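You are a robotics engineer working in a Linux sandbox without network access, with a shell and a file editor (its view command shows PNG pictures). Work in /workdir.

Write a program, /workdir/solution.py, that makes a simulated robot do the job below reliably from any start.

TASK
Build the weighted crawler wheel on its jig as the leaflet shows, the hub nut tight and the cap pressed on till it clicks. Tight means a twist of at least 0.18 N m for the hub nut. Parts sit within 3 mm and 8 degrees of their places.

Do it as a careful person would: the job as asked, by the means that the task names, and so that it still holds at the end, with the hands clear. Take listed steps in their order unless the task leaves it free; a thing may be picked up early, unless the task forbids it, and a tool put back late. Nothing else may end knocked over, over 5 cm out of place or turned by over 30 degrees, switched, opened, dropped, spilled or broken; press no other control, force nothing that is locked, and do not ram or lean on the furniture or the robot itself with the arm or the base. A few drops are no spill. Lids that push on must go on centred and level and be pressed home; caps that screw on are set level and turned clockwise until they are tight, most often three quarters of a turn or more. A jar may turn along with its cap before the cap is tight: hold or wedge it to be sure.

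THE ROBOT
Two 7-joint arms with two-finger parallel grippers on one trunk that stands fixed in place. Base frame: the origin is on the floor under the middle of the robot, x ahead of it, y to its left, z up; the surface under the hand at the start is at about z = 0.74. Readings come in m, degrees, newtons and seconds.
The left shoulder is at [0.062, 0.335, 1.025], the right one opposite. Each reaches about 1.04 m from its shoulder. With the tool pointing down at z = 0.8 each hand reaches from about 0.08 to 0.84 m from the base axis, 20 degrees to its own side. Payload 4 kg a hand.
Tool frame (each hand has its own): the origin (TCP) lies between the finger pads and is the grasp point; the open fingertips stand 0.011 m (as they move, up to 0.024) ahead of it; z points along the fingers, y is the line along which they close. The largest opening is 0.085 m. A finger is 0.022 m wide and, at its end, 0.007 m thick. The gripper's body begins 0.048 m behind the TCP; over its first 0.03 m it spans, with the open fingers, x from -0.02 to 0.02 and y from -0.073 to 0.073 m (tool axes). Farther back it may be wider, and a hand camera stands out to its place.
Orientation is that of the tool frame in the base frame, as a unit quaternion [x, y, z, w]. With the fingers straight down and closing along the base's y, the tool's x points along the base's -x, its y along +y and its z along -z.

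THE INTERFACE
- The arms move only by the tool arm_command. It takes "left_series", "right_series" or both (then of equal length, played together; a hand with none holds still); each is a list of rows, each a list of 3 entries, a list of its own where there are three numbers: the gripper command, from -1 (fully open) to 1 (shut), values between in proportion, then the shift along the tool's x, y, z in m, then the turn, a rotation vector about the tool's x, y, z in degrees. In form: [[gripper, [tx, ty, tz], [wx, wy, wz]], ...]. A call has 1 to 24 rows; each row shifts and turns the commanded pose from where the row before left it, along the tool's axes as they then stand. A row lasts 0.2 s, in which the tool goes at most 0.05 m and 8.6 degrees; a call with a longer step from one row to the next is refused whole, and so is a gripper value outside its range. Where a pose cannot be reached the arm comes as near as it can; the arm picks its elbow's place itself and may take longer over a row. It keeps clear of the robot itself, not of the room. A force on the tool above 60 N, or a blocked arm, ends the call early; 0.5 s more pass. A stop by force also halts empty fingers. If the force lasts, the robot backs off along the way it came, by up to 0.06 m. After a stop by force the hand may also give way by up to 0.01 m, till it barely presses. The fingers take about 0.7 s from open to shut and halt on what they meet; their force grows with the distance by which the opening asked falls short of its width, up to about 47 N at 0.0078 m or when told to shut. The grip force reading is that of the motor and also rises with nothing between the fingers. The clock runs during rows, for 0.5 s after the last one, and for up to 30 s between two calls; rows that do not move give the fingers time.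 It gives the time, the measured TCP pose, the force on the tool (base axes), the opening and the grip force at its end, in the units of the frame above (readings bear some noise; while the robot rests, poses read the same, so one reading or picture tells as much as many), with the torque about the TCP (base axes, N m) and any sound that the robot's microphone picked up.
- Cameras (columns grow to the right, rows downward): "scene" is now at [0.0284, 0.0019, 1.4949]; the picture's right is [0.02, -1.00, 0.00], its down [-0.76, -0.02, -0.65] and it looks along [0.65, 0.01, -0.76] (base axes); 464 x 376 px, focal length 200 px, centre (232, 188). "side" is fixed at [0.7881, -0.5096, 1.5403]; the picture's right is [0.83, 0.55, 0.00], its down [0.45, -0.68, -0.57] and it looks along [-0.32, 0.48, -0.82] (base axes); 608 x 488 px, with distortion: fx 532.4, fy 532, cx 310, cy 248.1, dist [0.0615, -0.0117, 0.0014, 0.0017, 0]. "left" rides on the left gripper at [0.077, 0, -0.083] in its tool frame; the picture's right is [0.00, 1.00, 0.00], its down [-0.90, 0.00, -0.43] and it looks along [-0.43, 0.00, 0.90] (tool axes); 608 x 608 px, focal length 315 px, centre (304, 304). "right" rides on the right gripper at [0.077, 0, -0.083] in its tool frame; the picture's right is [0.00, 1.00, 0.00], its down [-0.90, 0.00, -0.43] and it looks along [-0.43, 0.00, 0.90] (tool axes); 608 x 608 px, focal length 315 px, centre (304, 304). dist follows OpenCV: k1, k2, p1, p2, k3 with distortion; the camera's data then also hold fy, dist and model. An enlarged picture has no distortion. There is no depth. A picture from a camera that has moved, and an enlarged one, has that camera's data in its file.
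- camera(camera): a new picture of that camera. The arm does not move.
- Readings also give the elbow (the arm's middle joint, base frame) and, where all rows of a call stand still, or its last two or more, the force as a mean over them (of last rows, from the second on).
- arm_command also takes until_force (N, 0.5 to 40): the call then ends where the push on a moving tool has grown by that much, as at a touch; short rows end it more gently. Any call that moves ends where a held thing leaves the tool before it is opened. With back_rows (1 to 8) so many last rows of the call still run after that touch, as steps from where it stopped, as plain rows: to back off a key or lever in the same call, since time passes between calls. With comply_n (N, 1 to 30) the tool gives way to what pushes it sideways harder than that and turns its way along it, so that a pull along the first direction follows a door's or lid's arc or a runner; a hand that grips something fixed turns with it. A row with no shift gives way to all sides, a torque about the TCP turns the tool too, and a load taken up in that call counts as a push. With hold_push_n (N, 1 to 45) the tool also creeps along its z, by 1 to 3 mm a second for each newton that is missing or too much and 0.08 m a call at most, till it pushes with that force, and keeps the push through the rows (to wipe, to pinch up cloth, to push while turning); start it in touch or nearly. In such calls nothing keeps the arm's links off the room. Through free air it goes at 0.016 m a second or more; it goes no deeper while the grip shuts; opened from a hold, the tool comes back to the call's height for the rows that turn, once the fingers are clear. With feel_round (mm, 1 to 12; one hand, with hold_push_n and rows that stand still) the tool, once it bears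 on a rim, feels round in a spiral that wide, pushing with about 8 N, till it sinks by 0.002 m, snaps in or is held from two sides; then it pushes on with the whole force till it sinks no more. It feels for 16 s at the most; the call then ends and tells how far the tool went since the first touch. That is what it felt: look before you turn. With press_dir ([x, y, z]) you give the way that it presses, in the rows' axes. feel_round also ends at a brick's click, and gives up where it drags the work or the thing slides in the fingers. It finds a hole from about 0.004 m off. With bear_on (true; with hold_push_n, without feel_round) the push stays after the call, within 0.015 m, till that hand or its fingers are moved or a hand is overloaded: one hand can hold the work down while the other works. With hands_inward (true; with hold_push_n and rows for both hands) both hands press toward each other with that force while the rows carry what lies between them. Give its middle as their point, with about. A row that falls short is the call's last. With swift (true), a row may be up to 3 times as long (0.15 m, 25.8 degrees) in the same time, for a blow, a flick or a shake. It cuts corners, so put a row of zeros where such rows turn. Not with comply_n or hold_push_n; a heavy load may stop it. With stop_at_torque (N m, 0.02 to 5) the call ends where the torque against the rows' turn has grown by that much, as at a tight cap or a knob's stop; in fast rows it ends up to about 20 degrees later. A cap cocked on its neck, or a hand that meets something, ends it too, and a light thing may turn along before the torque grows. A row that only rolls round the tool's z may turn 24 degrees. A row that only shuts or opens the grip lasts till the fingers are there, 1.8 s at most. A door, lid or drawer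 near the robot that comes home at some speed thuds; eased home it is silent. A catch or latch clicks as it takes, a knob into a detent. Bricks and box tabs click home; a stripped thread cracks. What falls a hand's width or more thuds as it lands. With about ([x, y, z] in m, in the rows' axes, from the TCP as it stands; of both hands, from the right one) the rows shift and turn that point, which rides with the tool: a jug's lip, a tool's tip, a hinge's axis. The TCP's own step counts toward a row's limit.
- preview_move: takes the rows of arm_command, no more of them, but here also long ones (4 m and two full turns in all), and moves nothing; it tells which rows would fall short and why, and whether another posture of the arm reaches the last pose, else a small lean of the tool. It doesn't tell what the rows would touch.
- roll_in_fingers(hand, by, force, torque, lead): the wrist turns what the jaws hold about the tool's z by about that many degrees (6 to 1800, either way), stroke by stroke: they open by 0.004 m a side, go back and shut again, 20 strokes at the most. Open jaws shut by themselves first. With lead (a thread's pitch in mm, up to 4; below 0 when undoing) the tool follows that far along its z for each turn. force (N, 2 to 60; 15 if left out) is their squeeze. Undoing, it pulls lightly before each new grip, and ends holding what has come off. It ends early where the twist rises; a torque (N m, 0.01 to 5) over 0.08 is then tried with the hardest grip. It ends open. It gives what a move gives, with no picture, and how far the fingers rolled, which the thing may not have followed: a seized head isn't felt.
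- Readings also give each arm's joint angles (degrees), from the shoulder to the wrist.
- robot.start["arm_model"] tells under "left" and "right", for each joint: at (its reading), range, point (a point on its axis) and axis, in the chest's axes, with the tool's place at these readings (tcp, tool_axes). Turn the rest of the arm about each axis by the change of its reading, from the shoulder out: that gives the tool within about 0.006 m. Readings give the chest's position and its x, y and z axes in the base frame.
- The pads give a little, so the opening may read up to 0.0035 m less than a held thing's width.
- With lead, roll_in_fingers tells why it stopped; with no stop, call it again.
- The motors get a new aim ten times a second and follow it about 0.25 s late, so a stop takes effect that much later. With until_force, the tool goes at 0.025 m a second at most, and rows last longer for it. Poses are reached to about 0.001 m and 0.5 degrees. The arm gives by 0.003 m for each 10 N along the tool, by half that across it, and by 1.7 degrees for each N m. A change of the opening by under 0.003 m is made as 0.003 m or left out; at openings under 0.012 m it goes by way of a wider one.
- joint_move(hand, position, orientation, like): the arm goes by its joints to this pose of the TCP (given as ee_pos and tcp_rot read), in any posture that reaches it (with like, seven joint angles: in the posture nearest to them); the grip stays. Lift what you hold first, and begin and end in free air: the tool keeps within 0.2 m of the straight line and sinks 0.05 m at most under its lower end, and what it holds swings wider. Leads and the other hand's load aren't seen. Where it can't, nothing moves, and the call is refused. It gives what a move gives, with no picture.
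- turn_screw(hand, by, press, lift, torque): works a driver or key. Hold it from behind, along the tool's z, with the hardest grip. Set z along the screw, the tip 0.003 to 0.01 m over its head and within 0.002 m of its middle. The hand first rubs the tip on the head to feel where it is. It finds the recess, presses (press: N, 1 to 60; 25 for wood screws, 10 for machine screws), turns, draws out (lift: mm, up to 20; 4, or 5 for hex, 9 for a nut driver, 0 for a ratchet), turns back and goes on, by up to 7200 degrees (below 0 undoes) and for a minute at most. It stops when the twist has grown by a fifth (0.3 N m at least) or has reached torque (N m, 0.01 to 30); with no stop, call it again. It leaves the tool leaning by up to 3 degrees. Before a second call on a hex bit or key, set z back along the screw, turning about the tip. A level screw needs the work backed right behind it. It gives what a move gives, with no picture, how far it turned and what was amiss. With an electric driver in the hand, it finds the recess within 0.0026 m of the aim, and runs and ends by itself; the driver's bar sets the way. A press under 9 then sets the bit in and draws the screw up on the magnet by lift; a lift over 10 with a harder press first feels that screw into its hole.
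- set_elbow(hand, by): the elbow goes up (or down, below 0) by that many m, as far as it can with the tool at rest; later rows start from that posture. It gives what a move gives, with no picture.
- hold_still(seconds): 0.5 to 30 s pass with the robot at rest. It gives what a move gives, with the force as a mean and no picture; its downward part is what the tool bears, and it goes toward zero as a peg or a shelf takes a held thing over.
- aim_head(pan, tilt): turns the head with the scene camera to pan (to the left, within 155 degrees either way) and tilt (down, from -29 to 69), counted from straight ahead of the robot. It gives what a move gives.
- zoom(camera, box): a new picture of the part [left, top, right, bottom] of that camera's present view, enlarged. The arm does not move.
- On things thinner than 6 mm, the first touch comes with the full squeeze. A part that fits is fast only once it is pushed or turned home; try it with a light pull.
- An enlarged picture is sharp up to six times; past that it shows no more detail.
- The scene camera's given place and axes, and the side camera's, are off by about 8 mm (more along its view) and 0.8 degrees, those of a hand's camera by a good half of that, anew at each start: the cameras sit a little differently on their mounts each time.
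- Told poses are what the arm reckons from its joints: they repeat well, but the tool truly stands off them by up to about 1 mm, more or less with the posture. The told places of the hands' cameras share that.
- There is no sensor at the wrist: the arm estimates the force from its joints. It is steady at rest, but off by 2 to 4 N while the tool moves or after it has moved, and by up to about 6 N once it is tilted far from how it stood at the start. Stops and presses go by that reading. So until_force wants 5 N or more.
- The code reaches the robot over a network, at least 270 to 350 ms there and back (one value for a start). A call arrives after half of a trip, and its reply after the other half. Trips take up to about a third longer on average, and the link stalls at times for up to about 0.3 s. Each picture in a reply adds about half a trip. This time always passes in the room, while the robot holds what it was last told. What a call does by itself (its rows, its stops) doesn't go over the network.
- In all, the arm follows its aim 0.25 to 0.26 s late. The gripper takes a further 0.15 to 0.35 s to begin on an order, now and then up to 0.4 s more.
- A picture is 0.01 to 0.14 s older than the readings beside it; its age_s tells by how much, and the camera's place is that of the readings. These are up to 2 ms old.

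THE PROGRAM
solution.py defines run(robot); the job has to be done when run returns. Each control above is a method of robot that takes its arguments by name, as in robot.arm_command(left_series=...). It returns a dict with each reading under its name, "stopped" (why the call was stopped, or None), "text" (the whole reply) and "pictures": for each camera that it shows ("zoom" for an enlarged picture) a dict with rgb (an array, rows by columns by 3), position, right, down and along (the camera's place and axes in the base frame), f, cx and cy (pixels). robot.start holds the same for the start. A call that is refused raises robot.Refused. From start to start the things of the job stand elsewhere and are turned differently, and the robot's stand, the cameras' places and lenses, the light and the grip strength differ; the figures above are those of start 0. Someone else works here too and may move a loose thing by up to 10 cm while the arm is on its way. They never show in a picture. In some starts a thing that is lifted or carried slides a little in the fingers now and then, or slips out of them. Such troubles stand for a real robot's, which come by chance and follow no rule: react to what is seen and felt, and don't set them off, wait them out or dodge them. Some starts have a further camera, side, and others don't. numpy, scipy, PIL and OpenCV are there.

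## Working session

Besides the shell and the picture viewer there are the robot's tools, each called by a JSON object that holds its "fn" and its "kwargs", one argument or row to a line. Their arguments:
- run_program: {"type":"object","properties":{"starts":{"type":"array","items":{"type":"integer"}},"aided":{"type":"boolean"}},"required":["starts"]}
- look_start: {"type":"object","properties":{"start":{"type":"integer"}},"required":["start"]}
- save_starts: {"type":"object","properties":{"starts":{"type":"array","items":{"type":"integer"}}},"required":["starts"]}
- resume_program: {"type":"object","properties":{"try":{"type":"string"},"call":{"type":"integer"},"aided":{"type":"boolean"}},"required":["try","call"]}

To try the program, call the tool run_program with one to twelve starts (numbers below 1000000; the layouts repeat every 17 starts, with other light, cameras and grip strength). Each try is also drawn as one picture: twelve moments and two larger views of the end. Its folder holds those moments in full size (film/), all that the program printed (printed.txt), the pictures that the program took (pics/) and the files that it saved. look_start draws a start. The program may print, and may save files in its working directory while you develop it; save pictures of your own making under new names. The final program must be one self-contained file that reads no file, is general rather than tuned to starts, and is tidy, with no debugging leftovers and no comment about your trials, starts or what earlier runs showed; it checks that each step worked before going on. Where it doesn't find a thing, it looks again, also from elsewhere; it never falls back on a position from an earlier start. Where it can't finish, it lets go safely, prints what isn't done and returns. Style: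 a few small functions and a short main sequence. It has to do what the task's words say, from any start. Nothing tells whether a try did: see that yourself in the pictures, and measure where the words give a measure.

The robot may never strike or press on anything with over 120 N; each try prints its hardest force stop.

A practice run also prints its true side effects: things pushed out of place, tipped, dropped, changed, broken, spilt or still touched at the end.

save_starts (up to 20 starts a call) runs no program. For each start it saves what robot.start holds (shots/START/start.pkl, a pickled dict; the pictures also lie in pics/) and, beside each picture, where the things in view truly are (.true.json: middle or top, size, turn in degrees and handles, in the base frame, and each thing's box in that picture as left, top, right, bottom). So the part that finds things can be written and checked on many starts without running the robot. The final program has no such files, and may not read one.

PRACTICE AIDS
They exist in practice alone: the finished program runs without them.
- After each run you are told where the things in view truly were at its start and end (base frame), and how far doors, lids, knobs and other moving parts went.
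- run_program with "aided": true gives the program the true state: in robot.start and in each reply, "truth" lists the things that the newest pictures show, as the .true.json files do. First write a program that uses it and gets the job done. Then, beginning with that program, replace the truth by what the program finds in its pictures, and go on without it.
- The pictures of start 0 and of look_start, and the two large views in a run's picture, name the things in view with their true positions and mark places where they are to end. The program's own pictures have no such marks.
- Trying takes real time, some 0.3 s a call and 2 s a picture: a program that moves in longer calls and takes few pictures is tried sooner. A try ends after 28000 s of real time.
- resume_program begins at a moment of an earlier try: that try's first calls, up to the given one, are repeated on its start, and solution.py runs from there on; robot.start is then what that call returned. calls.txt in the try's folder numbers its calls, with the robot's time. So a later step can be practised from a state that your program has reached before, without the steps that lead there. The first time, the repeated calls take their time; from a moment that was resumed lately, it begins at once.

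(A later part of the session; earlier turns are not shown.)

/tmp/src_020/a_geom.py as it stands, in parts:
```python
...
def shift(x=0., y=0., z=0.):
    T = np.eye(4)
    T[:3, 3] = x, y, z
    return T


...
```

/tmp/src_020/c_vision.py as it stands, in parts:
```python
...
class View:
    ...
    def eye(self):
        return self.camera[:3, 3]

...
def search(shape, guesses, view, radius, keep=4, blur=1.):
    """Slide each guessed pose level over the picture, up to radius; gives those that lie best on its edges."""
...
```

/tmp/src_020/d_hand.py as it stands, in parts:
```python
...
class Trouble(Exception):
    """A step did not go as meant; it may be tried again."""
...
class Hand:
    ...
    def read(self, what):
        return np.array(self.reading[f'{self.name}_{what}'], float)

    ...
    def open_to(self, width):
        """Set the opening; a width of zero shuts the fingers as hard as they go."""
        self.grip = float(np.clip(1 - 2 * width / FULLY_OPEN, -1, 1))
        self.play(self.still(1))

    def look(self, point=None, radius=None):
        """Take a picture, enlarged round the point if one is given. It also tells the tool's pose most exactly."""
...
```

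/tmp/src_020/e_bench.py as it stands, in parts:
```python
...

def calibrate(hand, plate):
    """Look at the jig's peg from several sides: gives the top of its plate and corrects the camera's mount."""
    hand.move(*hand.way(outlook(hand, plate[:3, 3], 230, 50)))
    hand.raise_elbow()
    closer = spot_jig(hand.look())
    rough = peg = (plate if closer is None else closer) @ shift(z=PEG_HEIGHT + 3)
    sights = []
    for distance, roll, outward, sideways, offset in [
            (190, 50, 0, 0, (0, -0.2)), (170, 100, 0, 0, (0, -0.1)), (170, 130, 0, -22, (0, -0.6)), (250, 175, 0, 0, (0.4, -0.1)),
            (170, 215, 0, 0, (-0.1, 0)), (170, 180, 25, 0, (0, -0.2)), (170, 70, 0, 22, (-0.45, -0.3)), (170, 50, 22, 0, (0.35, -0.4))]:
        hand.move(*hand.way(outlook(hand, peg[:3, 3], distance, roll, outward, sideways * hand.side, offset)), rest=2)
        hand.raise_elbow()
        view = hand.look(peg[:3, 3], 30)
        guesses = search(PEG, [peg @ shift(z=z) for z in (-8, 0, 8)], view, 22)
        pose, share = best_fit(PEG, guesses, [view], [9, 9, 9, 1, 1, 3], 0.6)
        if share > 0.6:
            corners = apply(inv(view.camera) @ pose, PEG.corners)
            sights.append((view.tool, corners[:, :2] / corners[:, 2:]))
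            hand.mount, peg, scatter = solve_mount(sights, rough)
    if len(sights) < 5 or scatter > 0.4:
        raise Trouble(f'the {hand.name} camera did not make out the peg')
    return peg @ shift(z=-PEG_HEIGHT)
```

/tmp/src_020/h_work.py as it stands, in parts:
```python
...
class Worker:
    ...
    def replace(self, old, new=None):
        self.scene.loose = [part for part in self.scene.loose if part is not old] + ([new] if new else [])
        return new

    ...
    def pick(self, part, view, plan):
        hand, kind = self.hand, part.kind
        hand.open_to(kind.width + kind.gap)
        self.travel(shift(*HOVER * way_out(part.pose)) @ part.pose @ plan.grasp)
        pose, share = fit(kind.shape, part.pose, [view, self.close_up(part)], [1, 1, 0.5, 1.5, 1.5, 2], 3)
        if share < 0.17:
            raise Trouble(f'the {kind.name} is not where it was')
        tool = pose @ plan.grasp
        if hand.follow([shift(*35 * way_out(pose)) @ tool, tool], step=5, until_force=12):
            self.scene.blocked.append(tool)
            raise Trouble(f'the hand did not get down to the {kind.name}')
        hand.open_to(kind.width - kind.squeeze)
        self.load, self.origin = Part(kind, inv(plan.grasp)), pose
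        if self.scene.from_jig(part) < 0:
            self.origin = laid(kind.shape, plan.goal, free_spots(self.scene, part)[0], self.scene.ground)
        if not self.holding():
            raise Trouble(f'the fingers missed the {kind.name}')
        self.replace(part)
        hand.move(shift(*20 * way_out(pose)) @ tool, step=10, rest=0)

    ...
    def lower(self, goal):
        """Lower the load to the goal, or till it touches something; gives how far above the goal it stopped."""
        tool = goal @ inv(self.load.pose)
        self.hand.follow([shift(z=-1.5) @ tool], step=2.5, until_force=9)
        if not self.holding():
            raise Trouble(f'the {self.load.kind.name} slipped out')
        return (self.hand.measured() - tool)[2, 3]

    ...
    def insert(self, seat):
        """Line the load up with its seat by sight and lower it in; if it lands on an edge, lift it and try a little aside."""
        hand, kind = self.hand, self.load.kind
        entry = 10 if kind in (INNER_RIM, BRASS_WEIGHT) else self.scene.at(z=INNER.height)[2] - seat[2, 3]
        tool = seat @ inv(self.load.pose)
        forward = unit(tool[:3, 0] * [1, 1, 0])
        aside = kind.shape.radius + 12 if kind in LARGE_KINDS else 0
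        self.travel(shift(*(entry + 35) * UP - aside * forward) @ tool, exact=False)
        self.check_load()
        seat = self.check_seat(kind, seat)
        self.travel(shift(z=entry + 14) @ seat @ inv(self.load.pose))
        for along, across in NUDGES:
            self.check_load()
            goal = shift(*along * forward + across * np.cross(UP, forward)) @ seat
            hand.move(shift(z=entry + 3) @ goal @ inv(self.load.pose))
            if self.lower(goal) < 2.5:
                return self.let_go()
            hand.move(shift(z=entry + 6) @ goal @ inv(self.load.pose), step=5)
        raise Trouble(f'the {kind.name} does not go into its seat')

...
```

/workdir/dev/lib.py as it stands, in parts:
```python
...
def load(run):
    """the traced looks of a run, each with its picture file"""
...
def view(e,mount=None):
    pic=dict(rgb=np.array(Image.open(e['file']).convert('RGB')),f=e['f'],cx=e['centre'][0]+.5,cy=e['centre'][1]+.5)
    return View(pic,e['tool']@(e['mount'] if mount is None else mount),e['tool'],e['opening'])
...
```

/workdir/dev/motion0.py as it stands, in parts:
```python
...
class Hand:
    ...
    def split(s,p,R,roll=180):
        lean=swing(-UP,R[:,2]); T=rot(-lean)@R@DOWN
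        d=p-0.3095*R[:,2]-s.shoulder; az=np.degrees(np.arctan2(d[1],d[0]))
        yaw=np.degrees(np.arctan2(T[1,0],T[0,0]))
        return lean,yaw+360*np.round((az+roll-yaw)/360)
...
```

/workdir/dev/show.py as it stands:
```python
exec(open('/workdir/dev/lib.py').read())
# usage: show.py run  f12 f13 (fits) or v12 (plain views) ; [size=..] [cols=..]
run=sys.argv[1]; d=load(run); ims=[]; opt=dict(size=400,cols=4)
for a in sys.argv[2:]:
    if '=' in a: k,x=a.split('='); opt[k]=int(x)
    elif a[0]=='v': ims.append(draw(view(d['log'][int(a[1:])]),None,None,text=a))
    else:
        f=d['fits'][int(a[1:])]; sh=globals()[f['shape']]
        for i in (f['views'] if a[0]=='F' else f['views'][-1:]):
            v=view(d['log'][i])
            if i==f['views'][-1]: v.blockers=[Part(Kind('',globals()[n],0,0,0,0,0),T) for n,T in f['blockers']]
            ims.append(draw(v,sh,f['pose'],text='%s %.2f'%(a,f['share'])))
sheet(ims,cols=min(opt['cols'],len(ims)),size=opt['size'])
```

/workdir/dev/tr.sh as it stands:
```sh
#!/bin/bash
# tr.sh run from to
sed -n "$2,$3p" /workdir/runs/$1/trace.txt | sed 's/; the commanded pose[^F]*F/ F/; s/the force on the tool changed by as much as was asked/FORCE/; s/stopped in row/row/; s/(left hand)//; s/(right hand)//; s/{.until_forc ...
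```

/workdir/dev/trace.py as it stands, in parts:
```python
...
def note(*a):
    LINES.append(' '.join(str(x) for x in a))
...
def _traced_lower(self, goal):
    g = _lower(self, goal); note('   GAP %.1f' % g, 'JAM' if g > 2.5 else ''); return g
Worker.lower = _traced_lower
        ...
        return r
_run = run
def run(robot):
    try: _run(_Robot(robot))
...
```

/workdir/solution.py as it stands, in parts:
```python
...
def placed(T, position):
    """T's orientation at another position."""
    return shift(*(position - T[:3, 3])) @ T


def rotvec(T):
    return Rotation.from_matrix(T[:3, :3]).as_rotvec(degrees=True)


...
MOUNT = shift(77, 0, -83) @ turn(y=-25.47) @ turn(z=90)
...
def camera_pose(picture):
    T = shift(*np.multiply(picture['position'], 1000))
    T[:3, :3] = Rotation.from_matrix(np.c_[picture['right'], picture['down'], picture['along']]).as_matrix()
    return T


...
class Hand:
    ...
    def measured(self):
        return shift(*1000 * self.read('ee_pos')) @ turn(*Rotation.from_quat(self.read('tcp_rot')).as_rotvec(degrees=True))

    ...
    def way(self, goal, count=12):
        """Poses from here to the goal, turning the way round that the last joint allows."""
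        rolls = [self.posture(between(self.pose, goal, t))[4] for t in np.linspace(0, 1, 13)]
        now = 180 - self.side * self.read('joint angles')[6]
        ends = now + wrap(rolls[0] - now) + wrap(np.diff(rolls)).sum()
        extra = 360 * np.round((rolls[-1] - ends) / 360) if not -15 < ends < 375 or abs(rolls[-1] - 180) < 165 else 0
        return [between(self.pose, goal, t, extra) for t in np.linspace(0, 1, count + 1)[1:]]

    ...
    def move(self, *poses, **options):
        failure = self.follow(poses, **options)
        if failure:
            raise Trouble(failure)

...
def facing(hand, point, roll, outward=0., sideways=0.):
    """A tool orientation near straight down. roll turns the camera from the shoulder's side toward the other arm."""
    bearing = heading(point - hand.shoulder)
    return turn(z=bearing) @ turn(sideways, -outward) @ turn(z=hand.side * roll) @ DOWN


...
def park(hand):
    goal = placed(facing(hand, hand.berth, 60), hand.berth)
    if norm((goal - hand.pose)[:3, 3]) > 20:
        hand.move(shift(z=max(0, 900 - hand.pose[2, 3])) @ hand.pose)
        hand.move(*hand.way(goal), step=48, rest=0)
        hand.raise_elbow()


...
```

```bash
cd /workdir; cat > dev/offs2.py <<'E'
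import glob,re,pickle,sys
import numpy as np
np.set_printoptions(precision=2,suppress=True,linewidth=200)
rows=[]
for run in sorted(sum([glob.glob('runs/'+g+'_*') for g in sys.argv[1:]],[])):
    try: L=pickle.load(open(f'{run}/log.pkl','rb'))
    except Exception: continue
    lines=open(f'{run}/trace.txt').read().split('\n')
    D={'left':[],'right':[]};I={'left':[],'right':[]}
    for i,l in enumerate(lines):
        if l.startswith('PICK'):
            h=re.search(r' (left|right) ',l).group(1)
            m=re.search(r'v\[\d+, (\d+)\]',lines[i-1]); p=re.search(r' p \[(.*?)\]',lines[i+1])
            if m and p:
                v=L['log'][int(m.group(1))]; I[h].append((v['tool'][:3,:3],np.array(p.group(1).split(),float)-v['tool'][:3,3]))
            held=np.array(re.search(r'held \[(.*?)\]',l).group(1).split(),float)
            if not re.search(r'lean 0/[01]/',l): continue
            f=re.search(r'fit#(\d+) pick',lines[i+2]); p=re.search(r"until_force': 12.* p \[(.*?)\]",lines[i+3])
            if f and p and 'FORCE' not in lines[i+3]:
                F=L['fits'][int(f.group(1))]; R=L['log'][F['views'][-1]]['tool'][:3,:3]
                D[h].append((R,np.array(p.group(1).split(),float)-(F['pose'][:3,3]-R@held)))
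    for h in D:
        if len(D[h])>3 and I[h]:
            it=np.median([R.T@d for R,d in I[h]],0); ib=np.median([d for R,d in I[h]],0)
            b=np.array([d for R,d in D[h]]); t=np.array([R.T@d for R,d in D[h]])
            rows.append(np.r_[np.sqrt(((b-ib)**2).mean(0))[:2],np.sqrt(((t-it)**2).mean(0))[:2],np.sqrt((b**2).mean(0))[:2]])
            if np.linalg.norm(it)>0.8: print(run,h,'tool',it,'base',ib,rows[-1])
print('rms base-const, tool-const, none',np.median(rows,0))
E
python3 dev/offs2.py '01[6-9]' 021; ls runs/021_start64/pics | head -3; grep -n "MOUNT" src/*.py
```

```text
runs/018_start42 left tool [ 0.56 -0.65 -0.98] base [ 0.84 -0.19  0.98] [0.47 0.58 0.68 0.68 0.94 0.53]
runs/018_start45 left tool [0.63 0.6  0.25] base [-0.32 -0.7  -0.24] [0.39 0.25 0.7  0.49 0.67 0.62]
runs/019_start59 left tool [0.95 0.42 0.2 ] base [ 0.22 -1.05 -0.15] [0.68 0.3  0.75 0.64 0.58 1.04]
runs/019_start61 left tool [ 0.77  0.34 -0.07] base [ 0.05 -0.89  0.08] [0.48 0.52 0.6  0.68 0.48 0.9 ]
runs/021_start64 left tool [ 1.48  0.08 -1.74] base [ 0.74 -1.24  1.77] [0.98 0.72 0.48 0.49 0.83 0.91]
rms base-const, tool-const, none [0.46 0.4  0.64 0.65 0.63 0.62]
000_left.json
000_left.png
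000_right.json
src/a_geom.py:79:MOUNT = shift(77, 0, -83) @ turn(y=-25.47) @ turn(z=90)
src/d_hand.py:40:        self.reading, self.mount, self.grip, self.plate = robot.start, MOUNT, -1., None
src/d_hand.py:141:        self.pose = camera_pose(picture) @ inv(MOUNT)
src/e_bench.py:72:        return MOUNT @ shift(*x[:3]) @ turn(*x[3:6]), peg @ shift(*x[6:9]) @ turn(z=x[9])
```

```bash
cd /workdir; python3 - <<'E'
import glob,os
from PIL import Image, ImageDraw
size=300;rows=[]
for run in ['020_start66','020_start69','020_start71']:
    fs=sorted(glob.glob(f'runs/{run}/pics/*.png'),key=lambda f:int(os.path.basename(f).split('_')[0]))
    full=[i for i,f in enumerate(fs) if 'zoom' not in f and int(os.path.basename(f).split('_')[0])>100]
    print(run,open(f'runs/{run}/printed.txt').read(),[os.path.basename(fs[i]) for i in full])
    i=full[0]; rows.append([fs[k] for k in (i-2,i-1,i,i+1,i+4)])
im=Image.new('RGB',(5*size,3*size))
for r,row in enumerate(rows):
    for c,f in enumerate(row):
        p=Image.open(f).convert('RGB')
        if 'zoom' not in f: p=p.crop((154,200,454,500))
        p=p.resize((size,size)); ImageDraw.Draw(p).text((3,3),f[9:16]+os.path.basename(f),fill=(255,255,0)); im.paste(p,(c*size,r*size))
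im.save('/tmp/m.png')
E
```

```text
020_start66 Trying again: the fingers missed the brass weight.
The wheel is built.
 ['263_right.png', '557_right.png', '567_right.png']
020_start69 Trying again: the fingers missed the brass weight.
The wheel is built.
 ['208_right.png', '521_right.png', '529_right.png']
020_start71 Trying again: the fingers missed the brass weight.
Trying again: the right hand fell short.
Trying again: the right hand fell short.
Trying again: the right hand fell short.
The wheel is built.
 ['210_right.png', '385_right.png', '406_right.png', '427_right.png', '577_left.png', '585_left.png']
```

View /tmp/m.png

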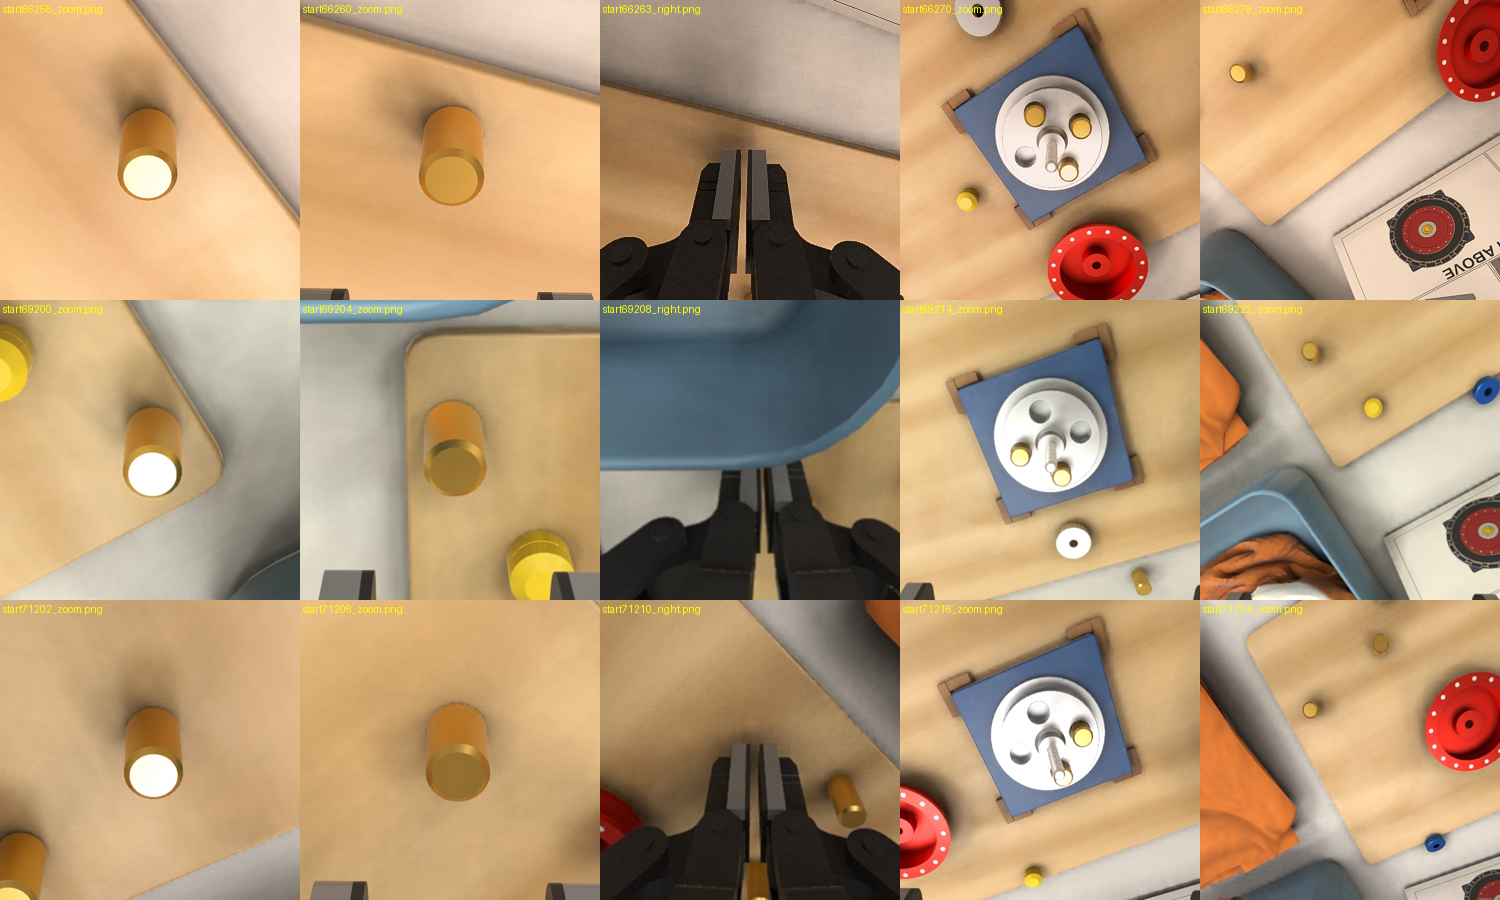

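```bash
cd /workdir; cat src/*.py > solution.py; cat >> solution.py <<'E'


def run(robot):
    np.set_printoptions(precision=2, suppress=True)
    print(sorted(robot.camera(camera='left')))
    print(sorted(robot.zoom(camera='left', box=[100, 100, 300, 300])))
    for name in 'left', 'right':
        hand = Hand(robot, name)
        seen = camera_pose(robot.start['pictures'][name]) @ inv(MOUNT)
        print(name, 'start', (inv(seen) @ hand.measured())[:3, 3], rotvec(inv(seen) @ hand.measured()))
        park(hand)
        for roll in 60, 150, 240, 60:
            hand.move(*hand.way(placed(facing(hand, hand.berth + [150, 0, 0], roll), hand.berth + [150, 0, 0])), rest=2)
            before = hand.measured()
            reply = robot.zoom(camera=name, box=[100, 100, 300, 300])
            seen = camera_pose(reply['pictures']['zoom']) @ inv(MOUNT)
            if name + '_ee_pos' in reply:
                hand.reading = reply
            print(roll, 'tool', (inv(seen) @ hand.measured())[:3, 3], 'base', (hand.measured() - seen)[:3, 3], 'before', (before - seen)[:3, 3], reply['stopped'])
        park(hand)
E
```

```text
(no output)
```

{"fn": "run_program", "kwargs": {
  "starts": [64,16],
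  "aided": true
}}

```text
start 64: the program ran to its end; ended at 68 s after 29 calls; force stops 0; side effects: none; picture: runs/022_start64/film.png
truly, at the start (base frame, m): inner rim middle [0.493, 0.225, 0.778], turned 86.0 degrees; brass weight middle [0.506, 0.001, 0.757], turned 172.0 degrees; brass weight middle [0.506, 0.08, 0.757], turned 121.0 degrees; brass weight middle [0.516, 0.155, 0.757], turned -179.0 degrees; brass weight middle [0.691, 0.164, 0.757], turned 60.0 degrees; green lock ring middle [0.488, 0.383, 0.751], turned -49.0 degrees; crawler tyre middle [0.665, 0.31, 0.768], turned -90.0 degrees; outer rim middle [0.723, -0.03, 0.757], turned 2.0 degrees; hub washer middle [0.573, 0.025, 0.749], turned 92.0 degrees; hub nut middle [0.749, 0.132, 0.745], turned -151.0 degrees; hub cap middle [0.696, 0.215, 0.752], turned -17.0 degrees; folded club t-shirt middle [0.551, -0.228, 0.771], turned -89.0 degrees; folded club t-shirt middle [0.549, -0.236, 0.75], turned -91.0 degrees; caddy middle [0.532, 0.517, 0.757], turned -90.0 degrees; transponder middle [0.665, 0.46, 0.748], turned -102.0 degrees; stopwatch middle [0.671, 0.537, 0.748], turned -82.0 degrees
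truly, at the end (base frame, m): inner rim middle [0.493, 0.225, 0.778], turned 86.0 degrees; brass weight middle [0.506, 0.001, 0.757], turned 172.0 degrees; brass weight middle [0.506, 0.08, 0.757], turned 121.0 degrees; brass weight middle [0.516, 0.155, 0.757], turned -179.0 degrees; brass weight middle [0.691, 0.164, 0.757], turned 60.0 degrees; green lock ring middle [0.488, 0.383, 0.751], turned -49.0 degrees; crawler tyre middle [0.665, 0.31, 0.768], turned -90.0 degrees; outer rim middle [0.723, -0.03, 0.757], turned 2.0 degrees; hub washer middle [0.573, 0.025, 0.749], turned 92.0 degrees; hub nut middle [0.749, 0.132, 0.745], turned -151.0 degrees; hub cap middle [0.696, 0.215, 0.752], turned -17.0 degrees; folded club t-shirt middle [0.551, -0.228, 0.771], turned -89.0 degrees; folded club t-shirt middle [0.549, -0.236, 0.75], turned -91.0 degrees; caddy middle [0.532, 0.517, 0.757], turned -90.0 degrees; wheel jig middle [0.615, 0.155, 0.755], turned -90.0 degrees; wheel kit board middle [0.615, 0.155, 0.745], turned -90.0 degrees
truly, parts that move: bit case lid turns from 0 (shut) to 180 (open) degrees: 180 at the start, 180 to 180 on the way, 180 at the end
['pictures', 'stopped', 'taken', 'text', 'truth']
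['3.04 times; it has an f, cx and cy of its own', 'pictures', 'stopped', 'text', 'truth']
left start [ 0.54 -0.29 -1.48] [ 0.03  0.05 -0.04]
60 tool [ 0.91 -0.37 -1.23] base [-0.23 -0.95  1.24] before [-0.23 -0.95  1.24] None
150 tool [ 1.27  0.35 -1.36] base [ 0.82 -1.02  1.37] before [ 0.82 -1.02  1.37] None
240 tool [ 0.63  0.35 -1.64] base [0.65 0.31 1.65] before [0.65 0.31 1.65] None
60 tool [ 1.15 -0.43 -1.45] base [-0.32 -1.18  1.45] before [-0.32 -1.18  1.45] None
right start [ 0.11 -0.4   0.28] [ 0.05  0.13 -0.05]
60 tool [-0.25 -0.13  0.27] base [ 0.04 -0.28 -0.27] before [ 0.04 -0.28 -0.27] None
150 tool [ 0.1   0.28 -0.15] base [ 0.25 -0.17  0.15] before [ 0.25 -0.17  0.15] None
240 tool [ 0.38  0.26 -0.31] base [ 0.01 -0.46  0.31] before [ 0.01 -0.46  0.31] None
60 tool [-0.01 -0.28 -0.01] base [-0.22 -0.17  0.01] before [-0.22 -0.17  0.01] None

start 16: the program ran to its end; ended at 69 s after 30 calls; force stops 0; side effects: none; picture: runs/022_start16/film.png
truly, at the start (base frame, m): inner rim middle [0.526, 0.228, 0.779], turned -76.0 degrees; brass weight middle [0.523, -0.12, 0.757], turned 126.0 degrees; brass weight middle [0.749, 0.148, 0.751], turned 32.0 degrees; brass weight middle [0.698, 0.072, 0.757], turned 60.0 degrees; brass weight middle [0.527, 0.09, 0.757], turned 158.0 degrees; green lock ring middle [0.555, 0.315, 0.753], turned -90.0 degrees; crawler tyre middle [0.679, 0.299, 0.768], turned -87.0 degrees; outer rim middle [0.679, -0.069, 0.757], turned -148.0 degrees; hub washer middle [0.717, 0.015, 0.749], turned 41.0 degrees; hub nut middle [0.536, 0.132, 0.751], turned 139.0 degrees; hub cap middle [0.592, -0.05, 0.752], turned -52.0 degrees; caddy middle [0.532, 0.467, 0.757], turned -90.0 degrees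; folded club t-shirt middle [0.551, -0.278, 0.771], turned -89.0 degrees; transponder middle [0.665, 0.41, 0.748], turned -102.0 degrees; folded club t-shirt middle [0.549, -0.286, 0.75], turned -91.0 degrees; stopwatch middle [0.671, 0.487, 0.748], turned -82.0 degrees
truly, at the end (base frame, m): inner rim middle [0.526, 0.228, 0.779], turned -76.0 degrees; brass weight middle [0.523, -0.12, 0.757], turned 126.0 degrees; brass weight middle [0.749, 0.148, 0.751], turned 32.0 degrees; brass weight middle [0.698, 0.072, 0.757], turned 60.0 degrees; brass weight middle [0.527, 0.09, 0.757], turned 158.0 degrees; green lock ring middle [0.555, 0.315, 0.753], turned -90.0 degrees; crawler tyre middle [0.679, 0.299, 0.768], turned -87.0 degrees; outer rim middle [0.679, -0.069, 0.757], turned -148.0 degrees; hub washer middle [0.717, 0.015, 0.749], turned 41.0 degrees; hub nut middle [0.536, 0.132, 0.751], turned 139.0 degrees; hub cap middle [0.592, -0.05, 0.752], turned -52.0 degrees; folded club t-shirt middle [0.551, -0.278, 0.771], turned -89.0 degrees; folded club t-shirt middle [0.549, -0.286, 0.75], turned -91.0 degrees; caddy middle [0.532, 0.467, 0.757], turned -90.0 degrees
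['pictures', 'stopped', 'taken', 'text', 'truth']
['3.04 times; it has an f, cx and cy of its own', 'pictures', 'stopped', 'text', 'truth']
left start [-0.76  0.02 -0.25] [-0.   -0.04 -0.01]
60 tool [-0.1  -0.75  0.08] base [ 0.67 -0.36 -0.08] before [ 0.67 -0.36 -0.08] None
150 tool [ 0.79 -0.32  0.27] base [ 0.83 -0.2  -0.27] before [ 0.83 -0.2  -0.27] None
240 tool [0.45 0.75 0.23] base [ 0.88 -0.07 -0.23] before [ 0.88 -0.07 -0.23] None
60 tool [-0.24 -0.82 -0.24] base [ 0.81 -0.28  0.24] before [ 0.81 -0.28  0.24] None
right start [-2.72 -0.56 -1.22] [-0.04 -0.08  0.02]
60 tool [-2.73  0.24 -0.74] base [ 1.79 -2.08  0.73] before [ 1.79 -2.08  0.73] None
150 tool [-1.72  0.39 -0.43] base [-1.17 -1.32  0.43] before [-1.17 -1.32  0.43] None
240 tool [-1.51 -0.45 -0.59] base [-0.52  1.49  0.59] before [-0.52  1.49  0.59] None
60 tool [-2.65  0.23 -0.76] base [ 1.74 -2.02  0.75] before [ 1.74 -2.02  0.75] None
```

```bash
cd /workdir; python3 - <<'E'
def sub(f,a,b):
    s=open(f).read(); assert s.count(a)==1,(f,a); open(f,'w').write(s.replace(a,b))
sub('src/d_hand.py',"""        self.reading, self.mount, self.grip, self.plate = robot.start, MOUNT, -1., None
""","""        self.reading, self.grip, self.plate = robot.start, -1., None
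        self.mount = self.told_mount = MOUNT
""")
sub('src/d_hand.py',"camera_pose(picture) @ inv(MOUNT)","camera_pose(picture) @ inv(self.told_mount)")
sub('src/e_bench.py','''def calibrate(hand, plate):''','''def align_tool(hand, poses):
    """Correct where the camera is told to sit, from pairs of the tool's pose by the camera and by the arm's readings.

    Only what turns with the tool counts; the readings have a level bias of their own."""
    terms = np.vstack([np.c_[np.eye(3), seen[:2, :3].T] for seen, _ in poses])
    offset = shift(*np.linalg.lstsq(terms, np.hstack([(inv(seen) @ read)[:3, 3] for seen, read in poses]), rcond=None)[0][:3])
    hand.told_mount, hand.mount, hand.pose = inv(offset) @ hand.told_mount, inv(offset) @ hand.mount, hand.pose @ offset


def calibrate(hand, plate):''')
sub('src/e_bench.py',"    sights = []\n","    sights, poses = [], []\n")
sub('src/e_bench.py',"""        view = hand.look(peg[:3, 3], 30)
""","""        view = hand.look(peg[:3, 3], 30)
        poses.append((view.tool, hand.measured()))
""")
sub('src/e_bench.py',"""did not make out the peg')
""","""did not make out the peg')
    align_tool(hand, poses)
""")
sub('src/h_work.py',"if self.lower(goal) < 2.5:","if self.lower(goal) < min(entry - 1, 5):")
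sub('src/h_work.py',"""        hand, kind = self.hand, part.kind
        hand.open_to(kind.width + kind.gap)
""","""        \"\"\"Take the part as planned. A grasp to which the hand does not get is noted as blocked.\"\"\"
        hand, kind = self.hand, part.kind
        hand.open_to(kind.width + kind.gap)
        self.scene.blocked.append(part.pose @ plan.grasp)
""")
sub('src/h_work.py',"""            self.scene.blocked.append(tool)
            raise Trouble(f'the hand did not get down to the {kind.name}')
""","""            raise Trouble(f'the hand did not get down to the {kind.name}')
        self.scene.blocked.pop()
""")
E
sed -n 70,100p src/f_scene.py
python3 - <<'E'
s=open('/workdir/dev/trace.py').read()
if '_align' not in s:
    s=s.replace("_run = run\n","""_align = align_tool
def align_tool(hand, poses):
    _align(hand, poses)
    note('ALIGN', hand.name, (MOUNT - hand.told_mount)[:3, 3], 'mount', hand.mount[:3, 3])
_run = run
""")
    open('/workdir/dev/trace.py','w').write(s)
s=open('/workdir/dev/trace.py').read().replace("'JAM' if g > 2.5","'JAM' if g > 3")
open('/workdir/dev/trace.py','w').write(s)
E
dev/mk.sh
```

```text
        return nearest

    def elbow_room(self, points):
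        """How far the points are from the surroundings, where unknown things may stand: the farther out, the taller."""
        x, y, z = np.moveaxis(apply(inv(self.plate), points), -1, 0)
        behind = 0.94 * (LEAFLET - x) + 0.34 * (z - TABLE)
        beside = np.maximum(268 - abs(y), z - TABLE - np.clip(x - 20, 40, 110) - np.maximum(abs(y) - 400, 0))
        return np.minimum(behind, beside)

    def risk(self, tools, openings, without=None):
        """For each tool pose, a cost that grows as the hand comes near anything, or near a pose in which it was blocked."""
        balls = np.unique(np.vstack([hand_balls(opening) for opening in openings]), axis=0)
        points = apply(tools, balls[:, :3])
        room = (self.room(points, without) - balls[:, 3]).min(-1)
        spare = (self.elbow_room(points) - balls[:, 3]).min(-1)
        known = 4 * np.maximum(1 - room, 0) ** 2 + 2 * np.exp(-np.maximum(room, 0) / 4)
        unknown = (np.maximum(12 - spare, 0) / 12) ** 2 + np.clip(-2 * spare, 0, 20)
        felt = sum(20 * (norm((tools - T)[..., :3, 3], axis=-1) < 20) * (tools[..., :3, 1] @ T[:3, 1]) ** 8 for T in self.blocked)
        return known + unknown + felt

    def tumbled(self, kind):
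        """Small parts may lie over at any time; large ones only after a fall."""
        return tilted(kind.tumbles, 15) if kind in SMALL_KINDS or kind in self.fallen else []

    def resting(self, kind, place):
        """The ways in which a part may rest on the board, the table or the edge between them, at about that place."""
        shape, orientations = kind.shape, [turn(z=a) for a in range(0, 90 if kind.symmetry == 90 else 1, 15)]
        heights = self.ground(place + circle(shape.radius + 10, 0)[:, :3]) - self.plate[2, 3]
        levels = self.plate[2, 3] + np.unique(np.where(heights < BOARD - 1, TABLE, BOARD))
        poses = [laid(shape, R, place, lambda _: level) for level in levels for R in orientations + self.tumbled(kind)]
        if len(levels) > 1:
```

{"fn": "run_program", "kwargs": {
  "starts": [64,16,71]
}}

```text
start 64: the program ran to its end; ended at 1269 s after 631 calls; force stops 0; side effects: wheel weight on the floor; picture: runs/023_start64/film.png
truly, at the start (base frame, m): inner rim middle [0.493, 0.225, 0.778], turned 86.0 degrees; brass weight middle [0.506, 0.001, 0.757], turned 172.0 degrees; brass weight middle [0.506, 0.08, 0.757], turned 121.0 degrees; brass weight middle [0.516, 0.155, 0.757], turned -179.0 degrees; brass weight middle [0.691, 0.164, 0.757], turned 60.0 degrees; green lock ring middle [0.488, 0.383, 0.751], turned -49.0 degrees; crawler tyre middle [0.665, 0.31, 0.768], turned -90.0 degrees; outer rim middle [0.723, -0.03, 0.757], turned 2.0 degrees; hub washer middle [0.573, 0.025, 0.749], turned 92.0 degrees; hub nut middle [0.749, 0.132, 0.745], turned -151.0 degrees; hub cap middle [0.696, 0.215, 0.752], turned -17.0 degrees; folded club t-shirt middle [0.551, -0.228, 0.771], turned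 -89.0 degrees; folded club t-shirt middle [0.549, -0.236, 0.75], turned -91.0 degrees; caddy middle [0.532, 0.517, 0.757], turned -90.0 degrees; transponder middle [0.665, 0.46, 0.748], turned -102.0 degrees; stopwatch middle [0.671, 0.537, 0.748], turned -82.0 degrees
truly, at the end (base frame, m): inner rim middle [0.615, 0.154, 0.789], turned 0.0 degrees; brass weight middle [0.614, 0.174, 0.779], turned -3.0 degrees; brass weight middle [0.628, 0.171, 0.781], turned -166.0 degrees; brass weight middle [0.452, 0.398, 0.006], turned 117.0 degrees; brass weight middle [0.615, 0.136, 0.771], turned -16.0 degrees; green lock ring middle [0.615, 0.156, 0.777], turned -134.0 degrees; crawler tyre middle [0.615, 0.154, 0.781], turned -179.0 degrees; outer rim middle [0.614, 0.154, 0.801], turned -132.0 degrees; hub washer middle [0.573, 0.025, 0.749], turned 92.0 degrees; hub nut middle [0.749, 0.132, 0.745], turned -151.0 degrees; hub cap middle [0.696, 0.215, 0.752], turned -17.0 degrees; folded club t-shirt middle [0.551, -0.228, 0.771], turned -89.0 degrees; folded club t-shirt middle [0.549, -0.236, 0.75], turned -91.0 degrees; caddy middle [0.532, 0.517, 0.757], turned -90.0 degrees; wheel jig middle [0.615, 0.154, 0.755], turned -90.0 degrees; wheel kit board middle [0.615, 0.155, 0.745], turned -90.0 degrees
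truly, parts that move: bit case lid turns from 0 (shut) to 180 (open) degrees: 180 at the start, 180 to 180 on the way, 180 at the end
Trying again: the outer rim does not sit in its seat.
Trying again: the outer rim does not sit in its seat.
Trying again: the outer rim does not sit in its seat.
Trying again: the outer rim does not sit in its seat.
Trying again: the outer rim does not sit in its seat.
Trying again: the outer rim does not sit in its seat.
Trying again: the outer rim does not sit in its seat.
Trying again: the outer rim does not sit in its seat.
Trying again: the outer rim does not sit in its seat.
Trying again: the outer rim does not sit in its seat.
Stopped: it did not work in several tries. Not done: fit the outer rim, fit the hub washer, fit the hub nut, tighten the hub nut, fit the hub cap, press the cap home.

start 16: the program ran to its end; ended at 1060 s after 443 calls; force stops 0; side effects: none; picture: runs/023_start16/film.png
truly, at the start (base frame, m): inner rim middle [0.526, 0.228, 0.779], turned -76.0 degrees; brass weight middle [0.523, -0.12, 0.757], turned 126.0 degrees; brass weight middle [0.749, 0.148, 0.751], turned 32.0 degrees; brass weight middle [0.698, 0.072, 0.757], turned 60.0 degrees; brass weight middle [0.527, 0.09, 0.757], turned 158.0 degrees; green lock ring middle [0.555, 0.315, 0.753], turned -90.0 degrees; crawler tyre middle [0.679, 0.299, 0.768], turned -87.0 degrees; outer rim middle [0.679, -0.069, 0.757], turned -148.0 degrees; hub washer middle [0.717, 0.015, 0.749], turned 41.0 degrees; hub nut middle [0.536, 0.132, 0.751], turned 139.0 degrees; hub cap middle [0.592, -0.05, 0.752], turned -52.0 degrees; caddy middle [0.532, 0.467, 0.757], turned -90.0 degrees; folded club t-shirt middle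 [0.551, -0.278, 0.771], turned -89.0 degrees; transponder middle [0.665, 0.41, 0.748], turned -102.0 degrees; folded club t-shirt middle [0.549, -0.286, 0.75], turned -91.0 degrees; stopwatch middle [0.671, 0.487, 0.748], turned -82.0 degrees
truly, at the end (base frame, m): inner rim middle [0.616, 0.105, 0.789], turned 178.0 degrees; brass weight middle [0.596, 0.105, 0.771], turned -163.0 degrees; brass weight middle [0.615, 0.085, 0.771], turned 101.0 degrees; brass weight middle [0.616, 0.123, 0.771], turned -3.0 degrees; brass weight middle [0.635, 0.104, 0.771], turned -111.0 degrees; green lock ring middle [0.615, 0.104, 0.777], turned -167.0 degrees; crawler tyre middle [0.616, 0.104, 0.781], turned 144.0 degrees; outer rim middle [0.616, 0.104, 0.795], turned 136.0 degrees; hub washer middle [0.616, 0.104, 0.802], turned -120.0 degrees; hub nut middle [0.616, 0.105, 0.811], turned -55.0 degrees; hub cap middle [0.616, 0.105, 0.824], turned -67.0 degrees; folded club t-shirt middle [0.551, -0.278, 0.771], turned -89.0 degrees; folded club t-shirt middle [0.549, -0.286, 0.75], turned -91.0 degrees; caddy middle [0.532, 0.467, 0.757], turned -90.0 degrees
The wheel is built.

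start 71: the program ran to its end; ended at 1078 s after 445 calls; force stops 0; side effects: none; picture: runs/023_start71/film.png
truly, at the start (base frame, m): inner rim middle [0.563, 0.22, 0.779], turned -90.0 degrees; brass weight middle [0.612, -0.107, 0.757], turned -7.0 degrees; brass weight middle [0.49, 0.076, 0.751], turned -56.0 degrees; brass weight middle [0.693, 0.111, 0.757], turned 120.0 degrees; brass weight middle [0.57, -0.121, 0.757], turned 149.0 degrees; green lock ring middle [0.491, 0.332, 0.751], turned 12.0 degrees; crawler tyre middle [0.665, 0.26, 0.768], turned -90.0 degrees; outer rim middle [0.636, -0.014, 0.757], turned 116.0 degrees; hub washer middle [0.731, -0.074, 0.748], turned 76.0 degrees; hub nut middle [0.521, -0.034, 0.751], turned -159.0 degrees; hub cap middle [0.718, 0.053, 0.752], turned -23.0 degrees; folded club t-shirt middle [0.551, -0.278, 0.771], turned -89.0 degrees; folded club t-shirt middle [0.549, -0.286, 0.75], turned -91.0 degrees; caddy middle [0.532, 0.467, 0.757], turned -90.0 degrees; transponder middle [0.665, 0.41, 0.748], turned -102.0 degrees; stopwatch middle [0.671, 0.487, 0.748], turned -82.0 degrees
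truly, at the end (base frame, m): inner rim middle [0.615, 0.105, 0.789], turned 176.0 degrees; brass weight middle [0.597, 0.106, 0.771], turned 5.0 degrees; brass weight middle [0.615, 0.086, 0.771], turned -150.0 degrees; brass weight middle [0.635, 0.104, 0.771], turned 131.0 degrees; brass weight middle [0.617, 0.124, 0.771], turned 176.0 degrees; green lock ring middle [0.616, 0.104, 0.777], turned -83.0 degrees; crawler tyre middle [0.616, 0.105, 0.781], turned 146.0 degrees; outer rim middle [0.615, 0.104, 0.795], turned 81.0 degrees; hub washer middle [0.615, 0.105, 0.802], turned 102.0 degrees; hub nut middle [0.615, 0.105, 0.811], turned 89.0 degrees; hub cap middle [0.615, 0.105, 0.824], turned -143.0 degrees; folded club t-shirt middle [0.551, -0.278, 0.771], turned -89.0 degrees; folded club t-shirt middle [0.549, -0.286, 0.75], turned -91.0 degrees; caddy middle [0.532, 0.467, 0.757], turned -90.0 degrees
The wheel is built.
```

```bash
cd /workdir; cp /tmp/final_020.py solution.py; grep -h "ALIGN" runs/023_*/trace.txt; grep -n "PICK\|TROUBLE\|GAP\|heard\|examine" runs/023_start64/trace.txt | cut -c1-175 | head -60
```

```text
ALIGN left [ 0.1  -0.07  0.13] mount [ 75.64   7.11 -77.33]
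ALIGN right [-2.1   0.03 -0.95] mount [ 68.58   3.89 -78.68]
ALIGN left [ 1.01  0.03 -1.65] mount [ 82.98  -1.48 -92.29]
ALIGN right [ 0.2  -0.12  0.14] mount [ 80.11   3.   -88.03]
ALIGN left [ 0.21 -0.2   0.16] mount [ 76.2   -5.76 -84.11]
ALIGN right [0.12 0.08 0.06] mount [ 74.67  -2.49 -79.43]
5:PICK inner rim left t=183 cost 1.0 lean 8/1/8 held [ 2.86  0.   44.8 ] stretch 452/604 roll 191/116 goal [0. 0. 0.]
16:   GAP 0.6 
19:   fit#5 examine INNER v[33, 34] share 0.65 at [615.45 155.46 788.65] tilt 0.3 d [-0.31 -0.06 -0.41] r [-0.13 -0.26 -0.01]
21:PICK brass weight left t=237 cost 1.5 lean 0/0/0 held [ 0. -0. 36.] stretch 516/606 roll 120/197 goal [19.  0.  4.]
32:   GAP 0.3 
35:   fit#11 examine WEIGHT v[42, 43] share 0.80 at [634.72 154.24 771.1 ] tilt 0.2 d [ 0.31 -0.6   0.66] r [-0.75 -0.49 -0.  ]
37:PICK brass weight left t=292 cost 1.5 lean 0/0/0 held [ 0. -0. 36.] stretch 559/583 roll 127/106 goal [ 0. 19.  4.]
48:   GAP 0.8 
51:   fit#17 examine WEIGHT v[51, 52] share 0.85 at [615.91 174.37 771.19] tilt 0.3 d [-0.01 -0.03  0.07] r [-0.05 -0.04 -0.  ]
53:PICK brass weight left t=340 cost 1.5 lean 0/0/0 held [ 0.  0. 36.] stretch 493/571 roll 186/198 goal [-19.   0.   4.]
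64:   GAP 0.5 
67:   fit#23 examine WEIGHT v[60, 61] share 0.79 at [596.64 154.69 771.08] tilt 0.9 d [ 0.24 -0.18 -0.05] r [-0.99 -1.21 -0.  ]
69:PICK brass weight left t=388 cost 1.5 lean 0/0/0 held [ 0. -0. 36.] stretch 656/594 roll 195/109 goal [  0. -19.   4.]
80:   GAP 0.5 
83:   fit#29 examine WEIGHT v[69, 70] share 0.84 at [616.02 135.74 771.38] tilt 0.1 d [ 0.81 -0.18  0.95] r [ 1.   -2.23  0.01]
85:PICK lock ring left t=437 cost 3.3 lean 16/14/16 held [ 1.66  0.   24.96] stretch 432/530 roll 147/72 goal [ 0.  0. 14.]
97:   GAP 0.1 
100:   fit#35 examine RING v[78, 79] share 0.82 at [614.15 153.67 776.55] tilt 0.2 d [-0.    0.01 -0.02] r [-0.03 -0.   -0.  ]
102:PICK tyre left t=488 cost 1.1 lean 0/0/0 held [  0.   -41.    55.04] stretch 646/622 roll 300/230 goal [0. 0. 3.]
114:   GAP 0.3 
116:     [l t=526]   ['heard: thud'] F [ 0.7  0.2 -0.6] p [637.4 120.1 870.9] w 30.8
118:   fit#41 examine TYRE v[87, 88] share 0.83 at [614.47 154.45 781.43] tilt 0.6 d [ 0.27  0.25 -0.45] r [ 0.47 -0.3   0.  ]
120:PICK outer rim right t=558 cost 1.6 lean 8/8/8 held [-2.23 -0.   31.62] stretch 689/703 roll 202/184 goal [ 0.   0.  34.5]
131:   GAP -0.2 
134:   fit#47 examine OUTER v[96, 97] share 0.77 at [615.49 154.95 802.04] tilt 5.2 d [0.05 0.01 0.04] r [ 0.09 -0.21 -0.03]
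135:!! TROUBLE the outer rim does not sit in its seat
139:   fit#49 examine OUTER v[100, 101] share 0.75 at [615.26 155.35 802.09] tilt 5.1 d [-0.14  0.39  1.27] r [ 3.49 -2.69  0.08]
142:PICK outer rim left t=629 cost 2.2 lean 0/5/0 held [ 0.   -0.   33.24] stretch 578/593 roll 69/48 goal [ 0.   0.  34.5]
153:   GAP 0.5 
156:   fit#56 examine OUTER v[109, 110] share 0.92 at [614.47 154.24 801.63] tilt 5.1 d [1.08 0.09 2.87] r [ 2.18 -3.17 -0.11]
157:!! TROUBLE the outer rim does not sit in its seat
161:   fit#58 examine OUTER v[113, 114] share 0.89 at [614.69 154.25 801.82] tilt 5.3 d [0.01 0.   0.01] r [ 0.04 -0.04 -0.  ]
164:PICK outer rim left t=702 cost 2.2 lean 8/3/8 held [-2.44 -0.   33.1 ] stretch 593/614 roll 75/55 goal [ 0.   0.  34.5]
175:   GAP 1.5 
178:   fit#65 examine OUTER v[122, 123] share 0.91 at [614.54 153.96 801.67] tilt 5.3 d [-0.07  1.41 -2.9 ] r [ 4.11 -3.37  0.01]
179:!! TROUBLE the outer rim does not sit in its seat
183:   fit#67 examine OUTER v[126, 127] share 0.92 at [614.3  153.95 801.85] tilt 5.3 d [-0.82  0.93 -2.72] r [ 4.06 -3.37  0.  ]
186:PICK outer rim left t=774 cost 2.2 lean 8/3/8 held [ 2.44 -0.   33.1 ] stretch 601/563 roll 241/56 goal [ 0.   0.  34.5]
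197:   GAP 2.0 
200:   fit#74 examine OUTER v[135, 136] share 0.93 at [614.15 153.74 801.6 ] tilt 5.6 d [-0.47  1.19 -2.97] r [ 3.94 -3.94  0.01]
201:!! TROUBLE the outer rim does not sit in its seat
205:   fit#76 examine OUTER v[139, 140] share 0.89 at [614.31 153.58 801.58] tilt 5.7 d [ 0.58 -0.37  1.46] r [-0.05 -1.97 -0.15]
208:PICK outer rim left t=854 cost 2.2 lean 8/2/8 held [ 2.44 -0.   33.1 ] stretch 598/563 roll 241/56 goal [ 0.   0.  34.5]
219:   GAP 1.7 
222:   fit#83 examine OUTER v[148, 149] share 0.86 at [614.95 153.79 801.38] tilt 5.7 d [ 0.08 -1.12  5.52] r [ 1.44 -1.61  0.01]
223:!! TROUBLE the outer rim does not sit in its seat
227:   fit#85 examine OUTER v[152, 153] share 0.90 at [614.94 154.07 801.75] tilt 5.5 d [ 0.01 -0.    0.02] r [ 0.03 -0.05 -0.  ]
230:PICK outer rim left t=935 cost 2.3 lean 8/3/8 held [-2.44 -0.   33.1 ] stretch 596/614 roll 60/55 goal [ 0.   0.  34.5]
241:   GAP 1.1 
244:   fit#92 examine OUTER v[161, 162] share 0.89 at [614.19 153.55 801.62] tilt 5.5 d [-0.42  1.   -2.95] r [ 4.4  -3.32  0.  ]
245:!! TROUBLE the outer rim does not sit in its seat
249:   fit#94 examine OUTER v[165, 166] share 0.93 at [614.08 153.61 801.64] tilt 5.6 d [ 1.1  -0.83  2.74] r [ 1.76 -4.04 -0.21]
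252:PICK outer rim left t=1005 cost 2.3 lean 8/2/8 held [-2.44 -0.   33.1 ] stretch 592/614 roll 75/55 goal [ 0.   0.  34.5]
263:   GAP 1.8 
266:   fit#101 examine OUTER v[174, 175] share 0.91 at [614.22 153.74 801.84] tilt 5.3 d [0.01 0.   0.01] r [ 0.04 -0.05 -0.  ]
267:!! TROUBLE the outer rim does not sit in its seat
271:   fit#103 examine OUTER v[178, 179] share 0.91 at [614.18 153.69 801.88] tilt 5.2 d [-0.43  1.14 -2.69] r [ 3.88 -3.48 -0.  ]
274:PICK outer rim left t=1075 cost 2.2 lean 8/3/8 held [-2.44 -0.   33.1 ] stretch 601/614 roll 60/55 goal [ 0.   0.  34.5]
285:   GAP 1.3 
288:   fit#110 examine OUTER v[187, 188] share 0.92 at [614.26 153.61 801.82] tilt 5.2 d [-0.87 -1.23  6.25] r [ 3.52 -0.85  0.13]
```

```bash
cd /workdir; dev/tr.sh 023_start64 96 119 190; python3 dev/show.py 023_start64 v79 v83 v84 v85 v86 v87 v88 v94 size=400 cols=4
```

```text
 [l t=465] uf9 F [0.5 0.1 2.9] p [611. 150.3 794.1] w 58.0
 GAP 0.1 
 [l t=467] grip 64.0 F [ 0.6 0.6 -0.1] p [610.6 151.2 791.8] w 63.9
 [l t=470] grip 85.0 F [ 0.9 1.5 -0.2] p [610.9 151.4 865. ] w 85.1
 fit#35 examine RING v[78, 79] share 0.82 at [614.15 153.67 776.55] tilt 0.2 d [-0. 0.01 -0.02] r [-0.03 -0. -0. ]
 fit#36 inspect TYRE v[81, 82] share 0.84 at [665.82 309.54 768.61] tilt 0.2 d [ 0.76 -0.5 1.05] r [ 0.11 -0.2 -0.05]
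PICK tyre left t=488 cost 1.1 lean 0/0/0 held [ 0. -41. 55.04] stretch 646/622 roll 300/230 goal [0. 0. 3.]
 [l t=491] grip 34.5 F [ 0.1 -0.1 -0.1] p [665.4 308. 852.7] w 34.5
 fit#37 pick TYRE v[82, 83] share 0.75 at [665.12 310.8 768.2 ] tilt 0.1 d [-0.7 1.26 -0.42] r [-0.23 0.18 0.01]
 [l t=504] uf12 F [-1.1 -0.4 -0.2] p [700.8 330.3 800. ] w 34.5
 [l t=506] grip 16.5 F [-1. -0.8 -0.2] p [701. 330.1 800.5] w 24.8
 fit#38 check_load TYRE v[84] share 0.76 at [559.09 121.59 879.9 ] tilt 0.1 d [ 1.03 0.12 -0.06] r [ 0.14 0.04 -0. ]
 LOAD [ 1.03 0.12 -0.06] [ 0.14 0.04 -0. ] true-est None
 fit#39 locate STUD v[85] share 0.82 at [615.59 154.9 814.57] tilt 0.0 d [-0.01 0.01 0. ] r [ 0. -0. 0.]
 fit#40 check_load TYRE v[86] share 0.79 at [615.89 154.79 858.67] tilt 0.0 d [ 0.15 0.1 -0.27] r [-0.06 0.08 -0. ]
 LOAD [ 0.15 0.1 -0.27] [-0.06 0.08 -0. ] true-est None
 [l t=522] uf9 F [-0.2 -0.9 -1.2] p [637.8 120.4 822.9] w 24.8
 [l t=524] uf9 F [-0.5 -0.1 0.4] p [637.5 120.4 813.6] w 24.8
 GAP 0.3 
 [l t=525] grip 30.8 F [ 0.9 1. -0.2] p [637.4 120.5 813.6] w 30.8
 [l t=526] ['heard: thud'] F [ 0.7 0.2 -0.6] p [637.4 120.1 870.9] w 30.8
 [l t=529] grip 85.0 F [ 0.6 0.2 -0.4] p [637.5 120.2 870.4] w 85.1
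 fit#41 examine TYRE v[87, 88] share 0.83 at [614.47 154.45 781.43] tilt 0.6 d [ 0.27 0.25 -0.45] r [ 0.47 -0.3 0. ]
 fit#42 inspect OUTER v[90, 91] share 0.76 at [723.29 -29.38 756.74] tilt 0.2 d [-0.01 -0.02 -0.04] r [-0.02 -0.03 -0.29]
```

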